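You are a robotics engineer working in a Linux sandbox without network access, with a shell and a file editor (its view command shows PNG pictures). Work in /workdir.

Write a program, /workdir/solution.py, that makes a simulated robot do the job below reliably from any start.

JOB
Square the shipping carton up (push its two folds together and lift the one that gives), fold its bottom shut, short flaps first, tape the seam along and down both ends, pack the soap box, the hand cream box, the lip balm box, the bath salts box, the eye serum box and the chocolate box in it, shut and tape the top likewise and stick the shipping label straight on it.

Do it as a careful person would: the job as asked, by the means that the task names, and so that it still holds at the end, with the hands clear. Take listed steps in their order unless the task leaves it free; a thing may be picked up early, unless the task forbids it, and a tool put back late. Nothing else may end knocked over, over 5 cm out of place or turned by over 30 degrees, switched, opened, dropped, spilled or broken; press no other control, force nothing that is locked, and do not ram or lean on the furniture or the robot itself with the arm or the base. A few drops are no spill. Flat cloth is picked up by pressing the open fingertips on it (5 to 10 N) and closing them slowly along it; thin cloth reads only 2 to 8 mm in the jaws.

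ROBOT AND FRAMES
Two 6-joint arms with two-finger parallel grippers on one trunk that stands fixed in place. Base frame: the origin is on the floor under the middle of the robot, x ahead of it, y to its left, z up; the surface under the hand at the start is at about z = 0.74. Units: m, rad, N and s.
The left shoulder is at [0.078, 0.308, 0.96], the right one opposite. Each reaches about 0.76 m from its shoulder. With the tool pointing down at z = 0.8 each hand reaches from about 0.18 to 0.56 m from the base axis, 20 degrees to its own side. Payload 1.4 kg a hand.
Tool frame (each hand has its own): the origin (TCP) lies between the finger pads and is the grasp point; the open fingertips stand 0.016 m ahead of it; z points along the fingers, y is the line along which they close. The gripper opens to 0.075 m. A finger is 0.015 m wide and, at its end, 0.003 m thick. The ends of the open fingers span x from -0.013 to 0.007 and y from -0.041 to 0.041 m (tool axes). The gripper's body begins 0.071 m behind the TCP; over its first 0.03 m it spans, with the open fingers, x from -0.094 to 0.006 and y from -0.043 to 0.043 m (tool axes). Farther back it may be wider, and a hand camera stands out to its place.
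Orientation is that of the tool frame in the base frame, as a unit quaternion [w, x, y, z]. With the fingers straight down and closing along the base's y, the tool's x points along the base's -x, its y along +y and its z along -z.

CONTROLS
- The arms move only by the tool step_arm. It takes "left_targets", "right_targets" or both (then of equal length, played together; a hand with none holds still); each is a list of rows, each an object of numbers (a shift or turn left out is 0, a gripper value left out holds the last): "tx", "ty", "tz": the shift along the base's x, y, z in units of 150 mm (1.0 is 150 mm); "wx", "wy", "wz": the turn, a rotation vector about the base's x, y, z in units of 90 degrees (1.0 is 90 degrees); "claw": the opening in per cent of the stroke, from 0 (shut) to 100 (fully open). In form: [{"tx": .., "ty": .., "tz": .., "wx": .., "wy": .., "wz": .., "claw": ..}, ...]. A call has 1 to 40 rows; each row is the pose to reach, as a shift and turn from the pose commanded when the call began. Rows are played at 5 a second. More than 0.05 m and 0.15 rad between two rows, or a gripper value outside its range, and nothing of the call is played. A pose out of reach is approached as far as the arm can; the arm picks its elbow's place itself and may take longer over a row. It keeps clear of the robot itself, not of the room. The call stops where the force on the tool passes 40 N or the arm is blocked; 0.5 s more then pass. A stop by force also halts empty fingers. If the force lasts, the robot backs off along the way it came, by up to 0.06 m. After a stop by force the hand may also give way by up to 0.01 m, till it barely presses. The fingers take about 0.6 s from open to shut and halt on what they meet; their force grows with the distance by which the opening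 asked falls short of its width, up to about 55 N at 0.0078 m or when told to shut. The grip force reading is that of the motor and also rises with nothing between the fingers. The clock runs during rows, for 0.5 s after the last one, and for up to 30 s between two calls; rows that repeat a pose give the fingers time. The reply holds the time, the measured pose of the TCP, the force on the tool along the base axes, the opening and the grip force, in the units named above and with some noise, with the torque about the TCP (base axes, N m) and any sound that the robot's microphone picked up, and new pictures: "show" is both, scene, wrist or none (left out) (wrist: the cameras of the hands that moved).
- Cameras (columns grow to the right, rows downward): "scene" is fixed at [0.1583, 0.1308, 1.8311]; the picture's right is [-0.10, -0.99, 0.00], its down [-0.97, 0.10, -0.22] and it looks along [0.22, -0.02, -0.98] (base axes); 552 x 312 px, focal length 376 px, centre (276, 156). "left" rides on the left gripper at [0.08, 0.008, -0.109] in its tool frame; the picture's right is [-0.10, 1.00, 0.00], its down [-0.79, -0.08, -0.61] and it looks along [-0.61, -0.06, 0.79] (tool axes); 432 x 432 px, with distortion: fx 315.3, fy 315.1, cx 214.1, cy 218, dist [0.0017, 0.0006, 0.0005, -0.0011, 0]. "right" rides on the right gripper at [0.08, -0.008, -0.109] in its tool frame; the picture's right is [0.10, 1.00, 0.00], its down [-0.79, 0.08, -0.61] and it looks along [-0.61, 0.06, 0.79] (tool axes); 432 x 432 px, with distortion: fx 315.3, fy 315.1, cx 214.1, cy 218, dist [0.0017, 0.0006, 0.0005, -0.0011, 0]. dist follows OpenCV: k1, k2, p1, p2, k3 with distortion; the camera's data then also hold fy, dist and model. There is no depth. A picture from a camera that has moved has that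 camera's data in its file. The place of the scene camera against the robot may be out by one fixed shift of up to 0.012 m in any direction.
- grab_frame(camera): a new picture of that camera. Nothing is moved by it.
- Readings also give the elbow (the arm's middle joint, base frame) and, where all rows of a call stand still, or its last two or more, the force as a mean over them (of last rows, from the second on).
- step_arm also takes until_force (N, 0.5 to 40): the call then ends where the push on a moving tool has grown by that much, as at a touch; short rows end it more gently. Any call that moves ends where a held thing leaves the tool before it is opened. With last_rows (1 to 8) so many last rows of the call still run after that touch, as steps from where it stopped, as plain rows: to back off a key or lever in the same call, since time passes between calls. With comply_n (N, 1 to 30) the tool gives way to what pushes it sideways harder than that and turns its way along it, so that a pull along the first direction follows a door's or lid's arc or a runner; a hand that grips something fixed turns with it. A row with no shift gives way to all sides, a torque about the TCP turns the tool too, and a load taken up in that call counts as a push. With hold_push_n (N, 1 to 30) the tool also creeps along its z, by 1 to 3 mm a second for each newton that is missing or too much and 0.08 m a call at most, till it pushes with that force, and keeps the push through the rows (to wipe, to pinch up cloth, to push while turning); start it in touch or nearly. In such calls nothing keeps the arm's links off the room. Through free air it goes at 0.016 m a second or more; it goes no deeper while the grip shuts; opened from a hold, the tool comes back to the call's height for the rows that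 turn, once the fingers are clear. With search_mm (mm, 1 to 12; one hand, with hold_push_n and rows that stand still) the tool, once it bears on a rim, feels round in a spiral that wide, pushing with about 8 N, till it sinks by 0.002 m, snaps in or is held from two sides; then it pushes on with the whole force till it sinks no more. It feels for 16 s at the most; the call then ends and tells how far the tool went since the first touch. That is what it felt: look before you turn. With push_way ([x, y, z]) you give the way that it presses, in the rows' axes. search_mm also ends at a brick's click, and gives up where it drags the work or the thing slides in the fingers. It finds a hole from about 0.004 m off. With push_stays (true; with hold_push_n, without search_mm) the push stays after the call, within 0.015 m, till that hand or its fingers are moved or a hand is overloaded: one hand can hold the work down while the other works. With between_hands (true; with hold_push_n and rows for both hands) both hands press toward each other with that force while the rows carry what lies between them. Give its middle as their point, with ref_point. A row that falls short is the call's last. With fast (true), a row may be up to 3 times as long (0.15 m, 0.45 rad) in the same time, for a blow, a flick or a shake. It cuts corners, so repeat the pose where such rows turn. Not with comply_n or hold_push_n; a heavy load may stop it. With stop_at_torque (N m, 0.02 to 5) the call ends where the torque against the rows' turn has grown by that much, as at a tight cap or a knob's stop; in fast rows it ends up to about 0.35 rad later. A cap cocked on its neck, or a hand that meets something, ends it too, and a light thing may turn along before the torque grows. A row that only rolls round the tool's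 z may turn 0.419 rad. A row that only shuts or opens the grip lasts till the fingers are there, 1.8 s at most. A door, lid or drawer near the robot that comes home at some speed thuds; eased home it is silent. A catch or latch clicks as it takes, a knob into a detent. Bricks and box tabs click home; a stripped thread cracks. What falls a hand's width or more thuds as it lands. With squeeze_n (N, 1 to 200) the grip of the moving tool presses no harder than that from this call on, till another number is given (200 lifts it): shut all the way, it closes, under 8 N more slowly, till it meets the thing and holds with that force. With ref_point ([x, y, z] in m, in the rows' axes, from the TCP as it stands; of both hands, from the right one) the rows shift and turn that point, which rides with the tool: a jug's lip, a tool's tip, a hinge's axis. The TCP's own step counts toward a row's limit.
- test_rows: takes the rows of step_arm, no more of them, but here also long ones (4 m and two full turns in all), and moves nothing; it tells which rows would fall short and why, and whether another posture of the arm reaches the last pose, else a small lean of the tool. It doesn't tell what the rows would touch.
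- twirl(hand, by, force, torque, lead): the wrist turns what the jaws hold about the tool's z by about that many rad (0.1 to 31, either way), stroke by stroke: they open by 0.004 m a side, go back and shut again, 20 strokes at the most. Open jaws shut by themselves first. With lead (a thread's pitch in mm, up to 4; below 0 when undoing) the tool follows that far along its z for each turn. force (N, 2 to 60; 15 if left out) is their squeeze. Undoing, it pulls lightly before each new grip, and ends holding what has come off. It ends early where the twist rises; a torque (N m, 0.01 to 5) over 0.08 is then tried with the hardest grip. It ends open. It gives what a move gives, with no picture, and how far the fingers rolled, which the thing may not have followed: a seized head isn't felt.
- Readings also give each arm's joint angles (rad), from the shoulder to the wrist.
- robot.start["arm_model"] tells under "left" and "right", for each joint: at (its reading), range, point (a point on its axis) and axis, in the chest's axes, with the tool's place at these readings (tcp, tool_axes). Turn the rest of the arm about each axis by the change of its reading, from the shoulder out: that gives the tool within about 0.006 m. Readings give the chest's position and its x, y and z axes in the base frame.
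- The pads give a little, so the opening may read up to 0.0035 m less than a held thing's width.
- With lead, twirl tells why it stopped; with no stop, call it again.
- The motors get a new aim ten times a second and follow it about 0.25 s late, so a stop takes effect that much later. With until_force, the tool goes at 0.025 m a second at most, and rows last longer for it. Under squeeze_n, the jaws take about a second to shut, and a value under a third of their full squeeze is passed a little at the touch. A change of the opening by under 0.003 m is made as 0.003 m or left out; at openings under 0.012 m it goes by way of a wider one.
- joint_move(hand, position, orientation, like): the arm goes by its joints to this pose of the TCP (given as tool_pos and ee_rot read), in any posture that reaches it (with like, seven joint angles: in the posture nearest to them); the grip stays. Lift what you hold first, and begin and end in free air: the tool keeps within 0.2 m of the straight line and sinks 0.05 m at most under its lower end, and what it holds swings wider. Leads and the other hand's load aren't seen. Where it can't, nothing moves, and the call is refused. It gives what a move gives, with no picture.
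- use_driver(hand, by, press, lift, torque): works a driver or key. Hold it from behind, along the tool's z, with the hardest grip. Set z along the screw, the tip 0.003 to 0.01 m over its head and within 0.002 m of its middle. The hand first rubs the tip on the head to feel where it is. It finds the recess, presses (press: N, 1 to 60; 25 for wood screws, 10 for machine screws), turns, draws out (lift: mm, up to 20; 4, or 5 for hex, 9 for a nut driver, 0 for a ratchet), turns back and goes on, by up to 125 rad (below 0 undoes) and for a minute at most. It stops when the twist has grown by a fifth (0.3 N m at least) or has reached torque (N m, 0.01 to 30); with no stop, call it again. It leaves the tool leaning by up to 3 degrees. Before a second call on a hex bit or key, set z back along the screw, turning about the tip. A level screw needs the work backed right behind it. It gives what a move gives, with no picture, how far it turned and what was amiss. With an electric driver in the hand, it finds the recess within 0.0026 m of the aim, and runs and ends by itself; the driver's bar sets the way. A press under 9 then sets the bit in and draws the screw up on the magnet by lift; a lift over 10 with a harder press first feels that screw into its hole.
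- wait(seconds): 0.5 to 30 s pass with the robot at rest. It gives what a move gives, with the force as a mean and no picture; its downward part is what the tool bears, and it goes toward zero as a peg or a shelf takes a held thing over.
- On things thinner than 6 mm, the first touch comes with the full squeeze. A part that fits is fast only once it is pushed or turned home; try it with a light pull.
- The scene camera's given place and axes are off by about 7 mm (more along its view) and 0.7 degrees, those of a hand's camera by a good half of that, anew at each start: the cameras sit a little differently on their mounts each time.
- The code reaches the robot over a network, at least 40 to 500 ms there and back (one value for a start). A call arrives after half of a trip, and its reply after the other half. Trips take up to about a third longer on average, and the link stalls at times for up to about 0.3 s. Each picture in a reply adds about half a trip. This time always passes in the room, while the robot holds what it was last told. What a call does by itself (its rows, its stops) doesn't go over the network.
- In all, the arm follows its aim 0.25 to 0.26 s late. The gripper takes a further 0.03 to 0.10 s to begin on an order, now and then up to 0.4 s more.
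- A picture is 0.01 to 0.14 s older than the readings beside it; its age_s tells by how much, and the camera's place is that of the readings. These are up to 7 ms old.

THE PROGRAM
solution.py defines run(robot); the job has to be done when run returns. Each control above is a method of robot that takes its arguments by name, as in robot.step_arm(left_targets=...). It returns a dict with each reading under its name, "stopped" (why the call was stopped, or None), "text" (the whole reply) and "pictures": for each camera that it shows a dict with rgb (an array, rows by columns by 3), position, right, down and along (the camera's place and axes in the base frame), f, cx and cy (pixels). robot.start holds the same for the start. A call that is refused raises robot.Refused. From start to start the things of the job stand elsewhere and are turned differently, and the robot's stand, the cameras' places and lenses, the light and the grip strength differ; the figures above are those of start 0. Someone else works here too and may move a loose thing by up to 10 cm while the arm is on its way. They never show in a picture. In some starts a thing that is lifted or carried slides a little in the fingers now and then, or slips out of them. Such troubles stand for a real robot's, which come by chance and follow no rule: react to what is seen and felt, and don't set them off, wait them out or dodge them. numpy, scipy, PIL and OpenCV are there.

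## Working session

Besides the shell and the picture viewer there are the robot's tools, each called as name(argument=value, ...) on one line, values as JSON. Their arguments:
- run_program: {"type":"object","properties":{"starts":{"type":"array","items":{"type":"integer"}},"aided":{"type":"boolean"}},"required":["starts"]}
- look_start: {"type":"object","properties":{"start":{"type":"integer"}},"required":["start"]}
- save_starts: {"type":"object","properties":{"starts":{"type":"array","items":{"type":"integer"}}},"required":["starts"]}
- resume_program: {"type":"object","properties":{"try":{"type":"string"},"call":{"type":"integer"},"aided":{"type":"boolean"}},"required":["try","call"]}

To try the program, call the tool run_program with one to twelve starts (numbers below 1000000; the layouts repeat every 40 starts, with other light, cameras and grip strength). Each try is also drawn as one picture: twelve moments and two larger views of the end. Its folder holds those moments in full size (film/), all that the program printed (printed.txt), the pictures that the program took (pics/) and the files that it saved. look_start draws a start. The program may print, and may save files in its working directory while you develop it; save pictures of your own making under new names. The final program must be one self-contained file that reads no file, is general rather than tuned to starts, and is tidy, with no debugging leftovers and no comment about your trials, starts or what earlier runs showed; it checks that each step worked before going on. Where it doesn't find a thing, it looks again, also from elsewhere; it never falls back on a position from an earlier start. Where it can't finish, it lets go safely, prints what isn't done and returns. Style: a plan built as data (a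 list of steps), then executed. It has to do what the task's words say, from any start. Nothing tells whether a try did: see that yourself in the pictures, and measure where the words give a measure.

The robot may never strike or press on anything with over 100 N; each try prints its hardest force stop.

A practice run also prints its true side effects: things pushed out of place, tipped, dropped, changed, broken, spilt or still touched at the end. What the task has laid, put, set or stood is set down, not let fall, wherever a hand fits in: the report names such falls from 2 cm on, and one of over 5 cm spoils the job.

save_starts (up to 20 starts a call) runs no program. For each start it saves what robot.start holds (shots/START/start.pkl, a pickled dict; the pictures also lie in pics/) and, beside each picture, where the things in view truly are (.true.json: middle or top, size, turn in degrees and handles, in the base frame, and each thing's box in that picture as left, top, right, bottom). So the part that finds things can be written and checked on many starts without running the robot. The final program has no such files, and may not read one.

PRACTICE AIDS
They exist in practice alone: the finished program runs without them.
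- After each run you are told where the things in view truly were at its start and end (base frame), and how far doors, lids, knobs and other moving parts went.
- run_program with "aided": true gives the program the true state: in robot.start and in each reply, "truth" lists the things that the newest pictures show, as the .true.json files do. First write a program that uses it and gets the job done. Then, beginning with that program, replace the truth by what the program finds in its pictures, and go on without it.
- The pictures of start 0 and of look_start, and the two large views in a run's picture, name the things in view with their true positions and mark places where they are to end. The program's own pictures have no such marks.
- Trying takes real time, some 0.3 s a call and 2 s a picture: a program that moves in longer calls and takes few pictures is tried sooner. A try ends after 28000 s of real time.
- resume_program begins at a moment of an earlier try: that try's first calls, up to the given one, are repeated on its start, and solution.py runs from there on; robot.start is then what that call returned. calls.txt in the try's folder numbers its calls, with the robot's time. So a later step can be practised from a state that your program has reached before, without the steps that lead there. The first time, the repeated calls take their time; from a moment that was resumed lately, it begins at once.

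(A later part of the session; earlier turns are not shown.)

```bash
cd /workdir; cat src/i_pack.py src/j_label.py src/y_plan.py src/z_dev.py; cat dev/build.py
```

```text
# ---------------------------------------------------------------- packing

# Where each box goes: how far across and along the carton, and how high above its floor.  The ends take one layer only,
# since the short flaps dip in there.  The hand is nearly as long as the carton, hence the grasp's tilt and offset.
Berth = namedtuple("Berth", "across along level tilt offset crosswise", defaults=[False])
BERTHS = {"soap box": Berth(0.032, 0.047, 0, 0, -0.014), "hand cream box": Berth(0.038, -0.051, 0, 8, 0.026),
          "lip balm box": Berth(0.043, -0.002, 0.03, 4, 0), "bath salts box": Berth(-0.033, -0.045, 0, 8, 0.02),
          "eye serum box": Berth(-0.042, 0.05, 0, 0, -0.016), "chocolate box": Berth(-0.019, 0, 0.032, 0, 0.02, True)}
FLOOR = 2 * CARD_THICKNESS
HAND_OUTLINE = np.array([(x, side * y, z) for x, y, z in ((-0.094, 0.05, -0.08), (-0.045, 0.055, -0.1), (0.006, 0.05, -0.1),
                                                          (0.06, 0.02, -0.12), (0.11, 0.02, -0.135)) for side in (1, -1)])
SPREAD_CARTON = block((-0.08, -0.178, 0), (0.08, 0.178, 0))


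def box_grasp(tilt, offset):
    return Grasp(Ry(-tilt) @ DOWN, V(-offset, 0, 0.025), TABLE)


def packing_grasp(box):
    return box_grasp(*BERTHS[box.name][3:5])


def reaches(job, target):
    return job.rig.arms["left"].margin(target) > 0.03 and np.allclose(clear_of_shelf(target).R, target.R)


def grasp_for(job, box, place):
    """The grasp for packing if the arm reaches the box so, else the most upright one that it can take."""
    grasps = [packing_grasp(box)] + [box_grasp(tilt, np.clip(tilt / 60, -0.3, 0.25) * box.length)
                                     for tilt in sorted(range(-39, 49, 3), key=abs)]
    return next((grasp for grasp in grasps if all(reaches(job, grasp.lying(place, up)) for up in (0, 0.02))), grasps[-1])


def hand_room(job, grasp, place):
    """How far the hand that takes a box at this place is from the carton with its flaps spread."""
    target, carton = grasp.lying(place), job.carton.place if job.hinge == HINGE_TOP_UP else job.spot._replace(yaw=10)
    return gap(HAND_OUTLINE @ target.R.T + target.position, carton.carry(SPREAD_CARTON))


def free_place(job, box, held):
    """Where the box can lie within easy reach: on the known part of the table, or else on a box that is packed later."""
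    rest = [other for other in BOXES if other != box and other.name in job.boxes]
    solids = [job.boxes[other.name].carry(box_solid(other)) for other in rest]
    solids += [] if job.carton else [job.flat.carry(block((-0.124, -FOLD - 0.04, 0), (0.124, FOLD + 0.04, 0.01)))]
    rim = np.array([(x * (box.length / 2 + 0.005), y * (box.width / 2 + 0.02), 0) for x in (-1, -0.5, 0, 0.5, 1) for y in (-1, 0, 1)])
    wanted, (x0, x1, y1) = packing_grasp(box), job.bench

    def merit(place):
        if not reaches(job, held.lying(place)):
            return -9
        rooms = [hand_room(job, grasp, place) - 0.01 for grasp in (held, wanted)]
        rooms += [gap(place.carry(rim), solid) for solid in solids if not place.raised or solid[:, 2].max() > place.raised + 0.011]
        return (min(*rooms, 5 * min(rooms), 0.015) + 0.015 * reaches(job, wanted.lying(place, 0.04)) - 0.012 * bool(place.raised)
                - 0.02 * place.distance(Place(0.4, 0.38, 0)) - 0.00005 * abs(place.yaw))

    grid = itertools.product(np.arange(x0, x1, 0.015), np.arange(y1, 0.26, -0.015), (-20, 0, 20))
    tops = [job.boxes[other.name]._replace(raised=other.height) for other in rest
            if BOXES.index(other) > BOXES.index(box) and not job.boxes[other.name].raised]
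    return max([Place(*place) for place in grid] + tops, key=merit)


def look_at_box(job, box):
    """Find the box anew, and end with the open fingers over it."""
    rig = job.rig
    for _ in range(4):
        old = job.boxes[box.name]
        rig.swing(left=backed(grasp_for(job, box, old).lying(old, 0.03), 0.12, STROKE))
        fit, raised = find_box([rig.view("left")], box, around(old, 0.06), old.raised), old.raised
        for middle in (old(z=TABLE), V(0.35, 0.4, TABLE), V(0.55, 0.35, TABLE), V(0.42, 0.2, TABLE)):
            if not found(fit, 40, 0.7):
                fit, raised = find_box(look(rig, left=(middle + V(-0.14, 0.03, 0.38), middle)), box, BOX_REGION), 0
        if not found(fit, 40, 0.7):
            break
        job.boxes[box.name] = new = Place(*fit.x[:2], wrap(fit.x[2], 180), raised)
        if new.distance(old) < 0.01 and abs(new.yaw - old.yaw) < 10:
            return new
    raise Trouble(f"the {box.name} is not to be seen")


def holds_box(rig, box):
    return abs(rig.opening("left") + 0.0015 - box.width) < 0.005


def pick_box(job, box):
    rig, place = job.rig, look_at_box(job, box)
    grasp = grasp_for(job, box, place)
    target, opening = grasp.lying(place), box.width + 0.02
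    rig.move({"left": backed(target, 0.04, opening), "step": 0.02}, {"left": target}, step=0.008)
    rig.settle(left=target)
    rig.grip("left", 0, squeeze_n=25)
    if not holds_box(rig, box):
        rig.grip("left", opening)
        raise Trouble(f"the {box.name} is not between the fingers")
    rig.go("left", grasp.lying(place, 0.03))
    return grasp


def set_down(job, box, target, gape):
    rig, above = job.rig, target.shifted(0.012 * UP)
    if not holds_box(rig, box):
        raise Trouble(f"the {box.name} slipped out")
    rig.go("left", above)
    rig.settle(left=above)
    rig.go("left", rig.aims["left"].shifted(-0.016 * UP), step=0.005)
    rig.grip("left", box.width + gape, squeeze_n=200)


def put_aside(job, box, grasp):
    """Lay the box that is held at a free place."""
    place = free_place(job, box, grasp)
    height = 0.05 + max(other.raised for other in (place, *job.boxes.values()))
    job.rig.go("left", *(grasp.lying(at._replace(raised=height)) for at in (job.boxes[box.name], place)), step=0.025)
    set_down(job, box, grasp.lying(place), 0.016)
    job.boxes[box.name] = place
    job.rig.go("left", backed(grasp.lying(place), 0.06), step=0.02)


def crowding(job):
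    """The boxes that could not be picked up once the carton stands at its spot."""
    return [box for box in BOXES if hand_room(job, grasp_for(job, box, job.boxes[box.name]), job.boxes[box.name]) < 0.004]


def clear_spot(job):
    for box in crowding(job):
        put_aside(job, box, pick_box(job, box))


def berth_of(job, box):
    berth, carton = BERTHS[box.name], job.carton.place
    return Place(*carton(berth.across, berth.along)[:2], carton.yaw - 90 * (not berth.crosswise), FLOOR + berth.level)


def pack(job, box):
    """Take the box as its berth needs, by way of a free place if it lies out of reach for that, and set it in."""
    rig, berth = job.rig, BERTHS[box.name]
    grasp = pick_box(job, box)
    if not np.allclose(grasp.axes, packing_grasp(box).axes):
        put_aside(job, box, grasp)
        grasp = pick_box(job, box)
    rig.go("left", grasp.lying(job.boxes[box.name]._replace(raised=0.165)), step=0.025)
    watch_carton(job)
    carton, place = job.carton.place, berth_of(job, box)
    side, shaft = (0, berth.across) if berth.crosswise else (np.sign(berth.across), 0)

    def over(along, up, across=shaft):
        return grasp.lying(Place(*carton(across, along)[:2], place.yaw, up))

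    def leaning(up):
        """The fingers slant towards the wall, since they are thick at the root; the box lands on its inner edge."""
        edge = V(0, -side * box.width / 2, 0)
        return grasp.aim(place(*edge) + (TABLE + up) * UP, place.axes @ Rx(13 * side), edge, weight=0)

    rig.go("left", grasp.lying(Place(*carton(0, 0.2)[:2], mix(place.yaw, 0, 0.3), 0.17)), over(0.2 * berth.along, 0.16), step=0.025)
    rig.go("left", over(0.2 * berth.along, place.raised + 0.095), leaning(0.045), step=0.015)
    set_down(job, box, leaning(0), 0.007)
    del job.boxes[box.name]
    rig.move({"left": backed(leaning(0), 0.04)}, {"left": over(0.2 * berth.along, place.raised + 0.095), "step": 0.02},
             {"left": over(0.2 * berth.along, 0.17), "step": 0.025},
             {"left": over(0.6 * berth.along + 0.02, 0.19, -shaft)._replace(claw=STROKE), "step": 0.025})


def is_packed(job, box):
    place = berth_of(job, box)
    fit = find_box([job.rig.view("left")], box, around(place, 0.05), place.raised)
    return found(fit, 30, 0.5) and place.distance(Place(*fit.x)) < 0.015


# ---------------------------------------------------------------- the label

LABEL_HALF, PINCH_DEPTH, LAYING_TILT = 0.057, 0.016, 35
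Hold = namedtuple("Hold", "depth aside twist slope")


def label_pinch(place, tilt, x, z, claw=None, y=0):
    """The right fingers point along the label, down by tilt, and close across its thickness."""
    return aim(place(x, y, z), place.axes @ Ry(tilt - 90) @ Rz(-90) @ DOWN, claw=claw)


def label_place(job):
    return job.carton.place._replace(yaw=job.carton.place.yaw + 90)


def look_at_label(job):
    views, old = [], job.label
    for back, aside, height in ((0.14, 0.03, 0.27), (0.2, -0.05, 0.33), (0.16, 0.1, 0.4)):
        target = old(z=LABEL_LEVEL)
        views += look(job.rig, right=(target + V(-back, aside, height), target))
        fit = find_label(views, around(old, 0.2))
        if found(fit, 60):
            job.label = Place(*fit.x)
            return
    raise Trouble("the label is not to be seen")


def take_label(job):
    """Lift the end that stands out from the feeder on one finger, held as flat as the arm allows, pinch it and peel."""
    look_at_carton(job)
    look_at_label(job)
    rig, place = job.rig, job.label

    def gape(tilt):
        return min(0.007 + (PINCH_DEPTH * sind(tilt) + 0.008) / cosd(tilt), STROKE)

    def under(tilt, lift=0, ahead=0, up=0, share=1):
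        """The lower finger has come this far past touching the label's end, with this share of the gape left."""
        off = share * gape(tilt) / 2 + lift
        x, z = PINCH_DEPTH * cosd(tilt) + off * sind(tilt), off * cosd(tilt) - PINCH_DEPTH * sind(tilt)
        return label_pinch(place, tilt, x + ahead - LABEL_HALF, z + up + LABEL_LEVEL, share * gape(tilt))

    def fits(tilt):
        target, half = under(tilt, -0.007), max(gape(tilt) / 2 + 0.02, 0.043)
        corners = block((-0.094, -half, -0.071), (0.006, half, -0.1)) @ target.R.T + target.position
        return rig.arms["right"].margin(target) > 0.03 and not ((corners[:, 0] < 0.183) & (corners[:, 2] < 0.892)).any()

    tilt = next(filter(fits, range(44, 70, 3)), 70)
    below = under(tilt, -0.007)
    rig.swing(right=backed(below, 0.08, below.claw))
    rig.go("right", backed(below, 0.025))
    rig.settle(right=backed(below, 0.025))
    rig.go("right", below, under(tilt, 0.003), under(tilt, 0.003, 0.003, 0.012), step=0.005)
    rig.move({"right": under(tilt, 0.003, 0.005, 0.018, 0.4), "hold": 1}, {"right": under(tilt, 0.003, 0.006, 0.024, 0), "hold": 4})
    rig.go("right", under(tilt, 0, 0.014, 0.055, 0), under(tilt, 0, 0.02, 0.16, 0))


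def holds_label(job):
    """Bring the label over the carton, and see with the left camera how it lies in the fingers."""
    rig, place = job.rig, label_place(job)
    target, middle = label_pinch(place, LAYING_TILT, -0.012, job.hinge + 0.11), place(z=job.hinge + 0.03)
    rig.swing(right=target)
    views = look(rig, left=(middle + V(-0.06, 0.2, 0.2), middle, -50))
    tip = rig.point("right")

    def solids(x):
        depth, aside, twist, slope = x
        return (LABEL + V(LABEL_HALF - depth, aside, 0))[None] @ (place.axes @ Ry(slope) @ Rz(twist)).T + tip

    usual = V(PINCH_DEPTH, 0, 0, LAYING_TILT + 12)
    fit = locate(views, [label_image(view) for view in views], solids, [usual], (0.004, 0.004, 3, 0), (0.01, 0.01, 10, 5))
    if not found(fit, 60):
        rig.grip("right", STROKE)
        return False
    job.hold = Hold(*fit.x)
    return True


def on_label(job, x, up, force=0, gape=0.048, **extra):
    """The left fingertips stand side by side on the label."""
    R = slant("left", job.carton.place.yaw, 0, 35, -90)
    return {"left": aim(label_place(job)(x, 0, job.hinge + 0.004 + up), R, -force * UP, claw=gape), **extra}


def lay_label(job):
    """Set the label's free end on the carton, lay the rest down, and draw the finger out while the left hand holds it."""
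    rig, hold = job.rig, job.hold
    place, free = label_place(job), 2 * LABEL_HALF - hold.depth
    place = place._replace(yaw=place.yaw - hold.twist)

    def held(slope, up=0, back=0):
        return label_pinch(place, LAYING_TILT, LABEL_HALF - free * cosd(slope) - back,
                           job.hinge + 0.002 + free * sind(slope) + up, y=-hold.aside)

    rig.go("right", held(hold.slope, 0.015))
    rig.settle(right=held(hold.slope, 0.015))
    rig.go("right", *(held(slope) for slope in np.linspace(hold.slope, 7, 5)), step=0.006)
    rig.swing(**on_label(job, 0.06, 0.07))
    rig.move(on_label(job, 0.025, 0.02), on_label(job, 0.025, 0, step=0.006), on_label(job, 0.025, 0, 8, hold=2))
    rig.grip("right", 0.014)
    rig.move({"right": held(7, 0, 0.03), "step": 0.005}, {"right": held(7, 0.08, 0.12), "step": 0.02})
    rig.move(on_label(job, 0.025, 0), on_label(job, 0.025, 0.025))


def press_label(job):
    """Press the label all over, dab by dab: a wipe would drag the carton along."""
    job.rig.swing(**on_label(job, 0.025, 0.03), right=job.rig.home("right"))
    for gape, way in ((0.052, -1), (0.018, 1)):
        job.rig.move(*(on_label(job, way * x, up, force, gape, hold=int(force > 0)) for x in np.linspace(-0.049, 0.049, 8)
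                       for up, force in ((0.008, 0), (0, 0), (0, 7), (0.008, 0))))
    job.rig.move(on_label(job, 0.08, 0.08), step=0.025)


def is_labelled(job):
    views = look_at_carton(job)
    fit = find_label(views, around(job.carton.place, 0.1), job.hinge + 0.002, label_place(job).yaw)
    return found(fit, 60) and Place(*fit.x).distance(job.carton.place) < 0.03 and abs(wrap(fit.x[2] - label_place(job).yaw, 180)) < 6


def stand_clear(job):
    job.rig.swing(**{hand: job.rig.home(hand) for hand in HANDS})
# ---------------------------------------------------------------- the plan

Step = namedtuple("Step", "name action check arguments", defaults=(None, ()))
TRIES = 3
PLAN = [
    Step("calibrate the arms", calibrate),
    Step("find the things", take_stock),
    Step("clear the spot to work at", clear_spot),
    Step("square the carton up", square_up, is_square),
    Step("stand it bottom up", stand_up, ready_to_fold),
    Step("fold the short bottom flaps", fold_short_flaps),
    Step("fold the long bottom flaps", fold_long_flaps),
    Step("turn the tape gun round", turn_gun),
    Step("take the tape gun", take_gun),
    Step("set the carton right", set_carton, arguments=(0,)),
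    Step("tape the bottom from one end", tape_end),
    Step("turn the carton round", set_carton, arguments=(1,)),
    Step("tape the bottom from the other end", tape_end),
    Step("lay the tape gun down", park_gun),
    Step("turn the carton over", turn_over),
    Step("spread the short top flaps", spread_short_flaps, short_flaps_spread),
    *(Step(f"pack the {box.name}", pack, is_packed, (box,)) for box in BOXES),
    Step("fold the short top flaps", fold_short_flaps),
    Step("fold the long top flaps", fold_long_flaps),
    Step("take the tape gun", take_gun),
    Step("set the carton right", set_carton, arguments=(1,)),
    Step("tape the top from one end", tape_end),
    Step("turn the carton round", set_carton, arguments=(2,)),
    Step("tape the top from the other end", tape_end),
    Step("lay the tape gun down", park_gun),
    Step("put the tape gun back", restore_gun),
    Step("take the label", take_label, holds_label),
    Step("lay the label on the carton", lay_label),
    Step("press the label down", press_label, is_labelled),
    Step("take the hands away", stand_clear),
]


def back_off(job):
    """Lift the hands straight up, out of whatever they were doing."""
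    rig = job.rig
    lifts = {}
    for hand in HANDS:
        p, R = rig.pose(hand)
        lifts[hand] = aim(V(p[0], p[1] + 0.03 * SIDE[hand], max(p[2], job.hinge + 0.11)), R, ref=ZERO)
    rig.move(lifts, step=0.02, may_stop=True)


def attempt(job, step):
    """Do a step until its check holds.  Returns what went wrong last, or None."""
    reason = None
    for _ in range(TRIES):
        try:
            if reason:
                back_off(job)
            step.action(job, *step.arguments)
            if step.check is None or step.check(job, *step.arguments):
                return None
            reason = "its check failed"
        except (Trouble, job.rig.robot.Refused) as trouble:
            reason = str(trouble)
        print(f"{step.name}: {reason}")
    return reason


def run(robot):
    job = Job(robot)
    for number, step in enumerate(PLAN):
        if attempt(job, step):
            back_off(job)
            print("Not done: " + "; ".join(later.name for later in PLAN[number:]))
            return
    print("Done.")


# ================================================================ dev harness
import pickle as _pk, io as _io, zlib as _zl, base64 as _b64, traceback as _tb
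np.set_printoptions(suppress=True, linewidth=200)
def T(*a):
    with open("trace.txt", "a") as f: print(*a, file=f)
class _P(_pk.Pickler):
    def persistent_id(s, o):
        if isinstance(o, type) and globals().get(o.__name__) is o: return o.__name__
        if isinstance(o, Spy): return "SPY"
class _U(_pk.Unpickler):
    def persistent_load(s, n): return globals()[n]
def truth_line(tr, only=None):
    out = []; fl = []
    for t in tr or []:
        n = t["name"]
        if n.startswith("shipping carton") and "now" in t: w = n.split()[2:4]; fl.append(w[0][0].upper() + w[1][0] + f"{t['now']:g}")
        elif n == "shipping carton": out.append(f"C{t['centre']} y{t['yaw']:g} t{t['tilt']}")
        elif n == "shipping carton inside": out.append(f"in{t['top']}")
        elif only and any(k in n for k in only) and "centre" in t: out.append(f"{n.split()[-1 if 'box' not in n else 0]}{t['centre']} y{t.get('yaw')} t{t.get('tilt')}")
    return " ".join(out + sorted(fl))
class Spy:
    def __init__(s, robot): s.r = robot; s.start = robot.start; s.Refused = robot.Refused; s.n = 0; s.t = robot.start.get("t", 0); s.truth = None
    def __getattr__(s, name):
        def call(**k):
            try: rep = getattr(s.r, name)(**k)
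            except s.Refused as e: T("REFUSED", str(e)[:200]); raise
            s.n += 1; s.t = rep.get("t", s.t); s.truth = rep.get("truth")
            extra = [l[:140] for l in rep["text"].split("\n") if not l.startswith(("t:", "left_", "right_", "left joints", "right joints", "chest", "truth", "stops so far", "picture"))]
            if name == "grab_frame": T(f"[{s.n}] {k['camera']} t={s.t:.0f}", truth_line(s.truth, DEV.get("show")))
            elif extra: T(f"[{s.n}] NOTE", extra)
            with open("log.pkl", "ab") as f: _pk.dump(dict(n=s.n, call=name, **{a: v for a, v in rep.items() if a != "pictures"}), f)
            return rep
        return call
_play, _move, _locate, _fit_arms = Rig.play, Rig.move, locate, fit_arms
def play(s, paths, **o):
    r = _play(s, paths, **o); line = f"[{s.robot.n}] t={s.robot.t:.0f}"
    for h, path in paths.items():
        a = path[-1]; p, R = s.pose(h); give = max(np.degrees(np.linalg.norm(rotation_vector(s.arms[h].pose(s.arms[h].solve(t)[0])[1] @ t.R.T))) for t in path)
        line += f" | {h[0]} {(p + R @ a.ref).round(3)} e{((p + R @ a.ref - a.point) * 1000).round(0)} r{np.degrees(np.linalg.norm(rotation_vector(R @ a.R.T))):.0f} F{V(*s.reading[h + '_contact_force']).round(0)} op{s.opening(h) * 1000:.0f}" + (f" GIVE{give:.0f}" if give > 2 else "")
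    T(line.replace(". ", " ").replace(".]", "]"), r or "")
    return r
def move(s, *stages, **o):
    if not DEV.get("watching") or not DEV.get("since", 0) <= s.robot.n < DEV.get("until", 9999): return _move(s, *stages, **o)
    k = DEV.get("split", 99)
    for i in range(0, len(stages), k):
        r = _move(s, *stages[i:i + k], **o); s.robot.grab_frame(camera="scene")
        if r: return r
def locate(*a, **k):
    f = _locate(*a, **k); T("    fit", None if f.x is None else f.x.round(3), f"share {f.share:.2f} n {f.count}"); return f
def fit_arms(*a):
    f = _fit_arms(*a); T("    arms", f.x[:3].round(3), f"share {f.share:.2f} n {f.count}", np.degrees(f.x[3:9]).round(1), np.degrees(f.x[21:27]).round(1)); return f
Rig.play, Rig.move = play, move
_print = print
def print(*a, file=None):
    if file: return _print(*a, file=file)
    _print(*a); T("PRINT", *a)
def run(robot):
    global SPY
    SPY = Spy(robot); first = 0; key = next(iter(DEV["states"]), None)
    if key in DEV.get("states", {}):
        loaded = [_U(_io.BytesIO(_zl.decompress(_b64.b64decode(b)))).load() for b in DEV["states"].values()]
        first, SPY.n, job = min(loaded, key=lambda e: sum(np.abs(np.subtract(e[2].rig.reading[k], robot.start[k])).sum() for k in ("left_joint angles", "right_joint angles") if k in robot.start))
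        for k, v in Job(SPY).__dict__.items(): job.__dict__.setdefault(k, v)
        for k, v in Rig(SPY).__dict__.items(): job.rig.__dict__.setdefault(k, v)
    else: job = Job(SPY)
    job.hinge = min((HINGE_BOTTOM_UP, HINGE_TOP_UP), key=lambda h: abs(h - job.hinge))
    first += DEV.get("shift", 0)
    if "before" in DEV: DEV["before"](job)
    for k in range(first, min(DEV.get("stop", 99), len(PLAN))):
        T(f"==== {k} {PLAN[k].name}"); DEV["watching"] = k in DEV.get("watch", ())
        try: bad = attempt(job, PLAN[k])
        except Exception: T(_tb.format_exc()); print(_tb.format_exc()[-150:]); return
        if bad: print("FAILED", k, PLAN[k].name); break
        job.rig.reading.pop("pictures", None); b = _io.BytesIO(); _P(b).dump((k + 1, SPY.n, job))
        with open(f"state_{k + 1}.txt", "w") as f: f.write(f"{SPY.n} {round(SPY.t, 2)} " + _b64.b64encode(_zl.compress(b.getvalue())).decode())
    else: print("ok", SPY.n, round(SPY.t))
    if "after" in DEV: DEV["after"](job)
"""build.py [final] [stop=N] [watch=a,b] [split=k] [show=box,gun] [tries=n] [from=RUN_START:STEP ...] [extra=file]"""
import sys,glob,py_compile
src=''.join(open(f).read() for f in sorted(glob.glob('/workdir/src/[a-y]_*.py')))
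if 'final' not in sys.argv:
    D={'states':{}}; extra=''
    for a in sys.argv[1:]:
        k,v=a.split('=')
        if k=='from':
            run,step=v.split(':'); r,_,st=run.partition('_'); d=glob.glob(f'/workdir/runs/{int(r):03d}_start{st or "*"}')[0]; n,t,b=open(f'{d}/state_{step}.txt').read().split(); D['states'][float(t)]=b; print('resume',d.split('/')[-1],'call',n)
        elif k=='watch': D[k]=[int(x) for x in v.split(',')]
        elif k=='show': D[k]=v.split(',')
        elif k=='extra': extra+=open(v).read()
        elif k=='tries': extra+=f'\nTRIES = {v}\n'
        else: D[k]=int(v)
    src+=f'\nDEV = {D!r}\n'+open('/workdir/src/z_dev.py').read()+extra
open('/workdir/solution.py','w').write(src); py_compile.compile('/workdir/solution.py',doraise=True); print(len(src.split('\n')),'lines')
```

```bash
cd /workdir; cat dev/s.sh dev/w.sh dev/rv.py dev/load.py dev/ed.py; ls runs | tail -12
```

```text
#!/bin/bash
# s.sh RUN_START FROMSTEP [count]: compact trace from a step on
r=${1%_*}; st=${1#*_}; d=/workdir/runs/$(printf %03d $r)_start$st
sed 's/label\[[^]]*\] y[-0-9.]* t0//; s/feeder\[[^]]*\] y[-0-9.]* t0//; s/ in\[[^]]*\]//; s/ [BLR]w[89][0-9.]*//g; s/ op0//g; s/ op75//g; s/ r[01] / /g; s/  */ /g; s/\[ /[/g; s/ \]/]/g' $d/trace.txt | ( [ -z "$B" ] && sed 's/ [FLRB]b[-0-9.]*//g' || sed 's/ [FLRB]t[-0-9.]*//g' ) | ( [ -z "$X" ] && sed -E 's/ (soap|hand|lip|bath|eye|chocolate)\[[^]]*\] y[-0-9.]* t[0-9]*//g' || cat ) | ( [ -z "$F" ] && grep -v "^ fit" || cat ) | awk -v k="$2" '$1=="====" && $2==k {on=1} on' | cut -c1-${W:-190} | tail -n +${4:-1} | head -${3:-40}
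#!/bin/bash
# w.sh RUN_START [skip] [count]: moves joined with the truth that follows them
r=${1%_*}; st=${1#*_}; d=/workdir/runs/$(printf %03d $r)_start$st
sed 's/label\[[^]]*\] y[-0-9.]* t0//; s/ in\[[^]]*\]//; s/ [BLR]w[89][0-9.]*//g; s/ op0//g; s/ op75//g; s/ r[01] / /g; s/  */ /g; s/\[ /[/g; s/ \]/]/g; s/ t90//' $d/trace.txt | ( [ -z "$B" ] && sed 's/ [FLRB]b[-0-9.]*//g' || sed 's/ [FLRB]t[-0-9.]*//g' ) | grep -v "^ fit" | awk '/ scene t=/{ $1="";$2="";$3=""; printf " ||%s", $0; next} {printf "\n%s", $0}' | sed 's/  */ /g' | cut -c1-${W:-210} | tail -n +${2:-1} | head -${3:-40}
"""views of a run, rebuilt offline with the calibrated arms of its state file"""
exec(open('/workdir/dev/load.py').read())
import pickle as _pk, io as _io, zlib as _zl, base64 as _b64
class _U(_pk.Unpickler):
    def persistent_load(s,n): return None if n=='SPY' else globals()[n]
def rundir(r):
    a,_,st=str(r).partition('_'); return glob.glob(f'/workdir/runs/{int(a):03d}_start{st or "*"}')[0]
def state(r,k=None):
    d=rundir(r); fs=sorted(glob.glob(d+'/state_*.txt'),key=lambda f:int(f.split('_')[-1][:-4])); f=fs[-1] if k is None else f'{d}/state_{k}.txt'
    return _U(_io.BytesIO(_zl.decompress(_b64.b64decode(open(f).read().split()[2])))).load()[2]
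def log(r):
    out=[]; f=open(rundir(r)+'/log.pkl','rb')
    while True:
        try: out.append(_pk.load(f))
        except EOFError: return out
def views(r,job=None):
    """dict n -> (view, rgb, truth)"""
    d=rundir(r); job=job or state(r); L=log(r); files=sorted(glob.glob(d+'/pics/*.png')); files=[f for f in files if not os.path.basename(f).startswith('000')]
    grabs=[]; rd={}
    for e in L:
        rd.update(e)
        if e['call']=='grab_frame': grabs.append(dict(rd))
    files=files[-len(grabs):]; out={}
    for f,e in zip(files,grabs):
        h=f[:-4].split('_')[-1]
        if h=='scene': continue
        pic=json.load(open(f[:-4]+'.json')); pic['rgb']=cv2.imread(f)[...,::-1].copy()
        w,x,y,z=e[h+'_ee_rot']; v=View(pic,job.rig.arms[h],np.delete(e[h+'_joint angles'],2),(V(*e[h+'_tool_pos']),Rotation.from_quat([x,y,z,w]).as_matrix())); v.rgb=pic['rgb']; v.truth=e.get('truth'); v.file=f; out[e['n']]=v
    return out
import sys,pickle,glob,time,json,os
sys.path.insert(0,'/workdir/dev')
for _f in sorted(glob.glob('/workdir/src/[a-y]_*.py')): exec(compile(open(_f).read(),_f,'exec'))
np.set_printoptions(suppress=True,linewidth=200)
def overlay(view,rgb,solids,col=(255,0,255)):
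    im=rgb.copy()
    for sh in solids:
        px=view.project(sh); S=outline(px,im.shape[:2],4)
        for u in between(px,S): cv2.circle(im,(int(round(u[0])),int(round(u[1]))),0,col,-1)
    return im
def sheet(ims,cols,path='/tmp/m.png',sc=1):
    ims=[cv2.resize(i,None,fx=sc,fy=sc,interpolation=cv2.INTER_AREA if sc<1 else cv2.INTER_CUBIC) for i in ims]; ims+=[ims[0]*0]*(-len(ims)%cols)
    cv2.imwrite(path,np.vstack([np.hstack(ims[i:i+cols]) for i in range(0,len(ims),cols)])[...,::-1])
def layouts():
    L=pickle.load(open('/workdir/dev/lay.pkl','rb'))
    return {n:{k:(Place(*v) if k!='boxes' else {a:Place(*b) for a,b in v.items()}) for k,v in d.items()} for n,d in L.items()}
def sub(p,*pairs):
    p='/workdir/'+p; s=open(p).read()
    for a,b in pairs:
        assert a in s,(p,a)
        s=s.replace(a,b)
    open(p,'w').write(s)
def cut(p,a,b,new):
    p='/workdir/'+p; s=open(p).read(); i=s.index(a); j=s.index(b,i) if b else len(s); open(p,'w').write(s[:i]+new+s[j:])
089_start13
090_start13
091_start13
092_start13
093_start40
093_start42
093_start47
093_start61
093_start70
093_start75
094_start40
095_start42
```

```bash
cd /workdir; for s in 61 70 40; do echo "## $s"; awk '$1=="====" {on=($2==10||$2==12||$2==26||$2==28)} on' runs/093_start$s/trace.txt | grep -v "^ *fit" | sed 's/ op[0-9]*//g; s/  */ /g; s/\[ /[/g' | cut -c1-150 | head -32; done
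```

```text
## 61
==== 10 tape the bottom from one end
[121] t=291 | l [0.375 0.124 0.988] e[-2 1 -2] r0 F[0 0 -0] | r [0.487 -0.106 0.913] e[-2 2 -2] r0 F[-1 0 -4] 
[122] t=295 | l [0.383 0.097 0.909] e[-7 2 -8] r2 F[-0 3 21] | r [0.479 -0.085 0.858] e[2 -0 1] r0 F[-2 1 -2] 
[123] NOTE ['heard: rip']
[123] t=297 | r [0.463 -0.059 0.873] e[-1 -2 -6] r0 F[3 -7 -6] 
[124] NOTE ['heard: rip']
[124] t=299 | r [0.46 -0.06 0.914] e[-6 1 -1] r1 F[0 -1 -5] 
[125] NOTE ['heard: rip, rip']
[125] t=304 | r [0.423 0.024 0.923] e[-7 12 -3] r2 F[-1 -3 2] 
[126] t=308 | l [0.285 0.312 0.972] e[-0 1 -2] r0 F[-0 -0 0] 
[127] NOTE ['heard: rip, rip']
[127] t=311 | r [0.353 0.175 0.928] e[1 1 -1] r0 F[1 3 -3] 
[128] t=312 | r [0.352 0.175 0.904] e[0 -1 -3] r0 F[2 2 -3] 
[129] NOTE ['heard: snap']
[129] t=313 | r [0.353 0.179 0.9 ] e[2 4 3] r1 F[1 3 -3] 
[130] t=316 | r [0.458 -0.037 0.994] e[2 3 -0] r1 F[0 1 -4] 
[131] t=318 | r [0.46 -0.218 0.95 ] e[0 2 -0] r0 F[2 -1 -2] 
==== 12 tape the bottom from the other end
[167] t=450 | l [0.399 0.114 0.989] e[1 2 -1] r1 F[1 -0 1] | r [0.451 -0.138 0.915] e[1 0 0] r0 F[0 0 -2] 
[168] t=454 | l [0.392 0.093 0.909] e[-12 10 -8] r4 F[-3 2 23] | r [0.445 -0.112 0.856] e[1 1 -1] r0 F[0 -0 -2] 
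[169] NOTE ['heard: rip']
[169] t=456 | r [0.436 -0.084 0.872] e[-2 -0 -6] r1 F[3 -7 -6] 
[170] NOTE ['heard: rip']
[170] t=458 | r [0.434 -0.083 0.914] e[-5 5 -1] r1 F[1 -1 -5] 
[171] NOTE ['heard: rip']
[171] t=463 | r [0.421 0.011 0.924] e[-2 19 -2] r3 F[-1 -3 2] 
[172] t=467 | l [0.354 0.318 0.973] e[-1 -0 -1] r0 F[-3 -1 -2] 
[173] NOTE ['heard: snap']
[173] t=470 | r [0.386 0.169 0.926] e[-0 1 -2] r1 F[1 2 -4] 
PRINT tape the bottom from the other end: no tape was laid along the seam
[174] t=472 | l [0.351 0.357 1.02 ] e[-1 -1 -1] r1 F[-1 -1 -1] | r [0.396 0.08 1.1 ] e[-4 4 -20] r4 F[-1 -1 -4] 
[175] t=475 | l [0.397 0.113 0.992] e[-0 1 3] r1 F[2 0 -0] | r [0.451 -0.138 0.916] e[2 -0 1] r0 F[-0 1 -4] 
## 70
==== 10 tape the bottom from one end
[96] t=269 | l [0.391 0.181 0.99 ] e[1 1 1] r0 F[1 -1 1] | r [0.449 -0.068 0.918] e[2 0 4] r0 F[-2 1 -4] 
[97] t=273 | l [0.391 0.156 0.91 ] e[-5 5 -7] r2 F[0 3 23] | r [0.443 -0.045 0.857] e[2 -1 0] r0 F[-2 -0 -3] 
[98] NOTE ['heard: rip']
[98] t=275 | r [0.434 -0.017 0.875] e[-0 -2 -4] r0 F[1 -7 -5] 
[99] NOTE ['heard: rip']
[99] t=277 | r [0.431 -0.017 0.916] e[-4 2 1] r1 F[-1 -2 -4] 
[100] t=282 | r [0.412 0.077 0.925] e[-6 17 -2] r3 F[-1 -2 1] 
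[101] t=286 | l [0.342 0.382 0.973] e[0 -3 -1] r0 F[-2 -2 -1] 
[102] NOTE ['heard: snap']
[102] t=290 | r [0.379 0.245 0.937] e[2 9 8] r2 F[2 6 -1] 
PRINT tape the bottom from one end: no tape was laid along the seam
[103] t=291 | l [0.341 0.419 1.018] e[1 -2 -3] r8 F[0 0 0] GIVE9 | r [0.388 0.153 1.112] e[-4 7 -17] r2 F[1 2 -2] 
[104] t=294 | l [0.391 0.181 0.989] e[2 1 -0] r0 F[2 0 0] | r [0.452 -0.053 0.937] e[5 16 23] r4 F[2 3 -2] 
[105] t=298 | l [0.35 0.174 0.86 ] e[-46 22 -56] r15 F[-1 0 0] | r [0.494 -0.048 0.941] e[52 -4 85] r16 F[-1 -1 5] 
[106] t=300 | r [0.425 0.024 0.956] e[-10 39 77] r13 F[2 -0 0] 
[107] t=302 | r [0.462 -0.011 0.949] e[23 24 93] r14 F[-1 1 6] 
[108] t=304 | r [0.418 0.025 0.956] e[-17 40 77] r14 F[1 -2 1] 
[109] t=306 | r [0.467 -0.011 0.95 ] e[21 21 93] r14 F[-2 1 7] 
[110] t=308 | r [0.43 0.026 0.959] e[-11 39 81] r14 F[3 -1 -0] 
[111] t=309 | r [0.453 -0.027 0.917] e[24 10 61] r9 F[-0 0 3] 
[112] t=312 | r [0.363 0.028 0.909] e[-60 43 31] r13 F[-1 0 -5] 
[113] t=313 | r [0.438 -0.025 0.877] e[1 10 21] r3 F[-1 -0 1] 
[114] t=315 | r [0.363 0.036 0.912] e[-69 48 33] r15 F[0 -0 -4] 
[115] t=317 | r [0.438 -0.024 0.879] e[0 10 23] r3 F[0 0 -1] 
PRINT tape the bottom from one end: no tape came off the roll
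[116] t=319 | l [0.349 0.211 1.019] e[-1 -0 -2] r0 F[-0 -1 -1] | r [0.472 -0.229 0.99 ] e[-5 -0 -31] r6 F[-1 1 -5] 
[117] t=321 | l [0.39 0.181 0.99 ] e[1 1 0] r0 F[0 -2 -0] | r [0.448 -0.07 0.914] e[0 -2 -1] r0 F[-0 -0 -5] 
[118] t=325 | l [0.349 0.174 0.861] e[-47 23 -56] r15 F[1 0 1] | r [0.443 -0.045 0.858] e[2 -1 1] r1 F[-0 1 -2] 
[119] t=327 | r [0.387 0.019 0.896] e[-47 34 17] r10 F[-0 -1 -5] 
[120] t=329 | r [0.477 -0.023 0.864] e[-0 3 8] r1 F[-0 0 -3] 
[121] t=331 | r [0.421 0.035 0.898] e[-51 40 20] r11 F[-1 0 -5] 
## 40
==== 10 tape the bottom from one end
[101] t=299 | l [0.377 0.183 0.989] e[-3 -1 -1] r1 F[-2 1 -1] | r [0.484 -0.049 0.916] e[-1 0 2] r1 F[0 1 -5] 
[102] t=304 | l [0.386 0.157 0.909] e[-6 1 -7] r2 F[-1 1 21] | r [0.476 -0.028 0.859] e[1 -1 2] r1 F[0 1 -4] 
[103] NOTE ['heard: rip']
[103] t=306 | r [0.46 -0.003 0.871] e[-2 -4 -7] r1 F[2 -7 -5] 
[104] NOTE ['heard: rip']
[104] t=308 | r [0.463 -0.003 0.914] e[-1 0 -0] r0 F[1 -1 -5] 
[105] NOTE ['heard: rip, rip']
[105] t=314 | r [0.424 0.084 0.925] e[-7 13 -1] r2 F[0 -2 2] 
[106] t=318 | l [0.293 0.372 0.974] e[-1 -2 -0] r0 F[-1 -2 -1] 
[107] NOTE ['heard: rip, rip']
[107] t=322 | r [0.358 0.237 0.927] e[2 1 -2] r0 F[1 2 -6] 
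[108] NOTE ['heard: snap']
[108] t=324 | r [0.356 0.235 0.902] e[1 -2 -5] r1 F[-1 1 -2] 
[109] t=327 | r [0.455 0.02 0.995] e[1 1 0] r0 F[2 2 -2] 
[110] t=329 | r [0.458 -0.162 0.948] e[-2 -3 -2] r1 F[2 1 -2] 
==== 12 tape the bottom from the other end
[132] t=412 | l [0.391 0.169 0.989] e[1 1 -1] r1 F[2 0 1] | r [0.461 -0.078 0.917] e[1 -1 2] r1 F[1 -0 -2] 
[133] t=417 | l [0.387 0.149 0.908] e[-11 10 -9] r4 F[-2 3 24] | r [0.454 -0.053 0.858] e[-0 1 1] r1 F[-0 0 -2] 
[134] NOTE ['heard: rip']
[134] t=419 | r [0.442 -0.027 0.872] e[-4 -3 -6] r1 F[4 -6 -7] 
[135] NOTE ['heard: rip']
[135] t=421 | r [0.444 -0.025 0.917] e[-3 4 2] r1 F[1 -1 -6] 
[136] NOTE ['heard: rip, rip']
[136] t=427 | r [0.42 0.067 0.925] e[-4 17 -1] r3 F[-2 -3 2] 
[137] t=431 | l [0.329 0.368 0.973] e[-2 -2 -1] r0 F[-1 -2 -1] 
[138] NOTE ['heard: rip, rip']
[138] t=435 | r [0.374 0.222 0.925] e[-0 -1 -4] r1 F[1 3 -2] 
[139] t=437 | r [0.372 0.224 0.902] e[-1 -1 -4] r1 F[1 2 -4] 
[140] NOTE ['heard: snap']
[140] t=438 | r [0.373 0.229 0.901] e[-0 4 5] r1 F[2 3 -3] 
[141] t=441 | r [0.443 -0.003 0.997] e[3 1 3] r0 F[1 2 -5] 
```

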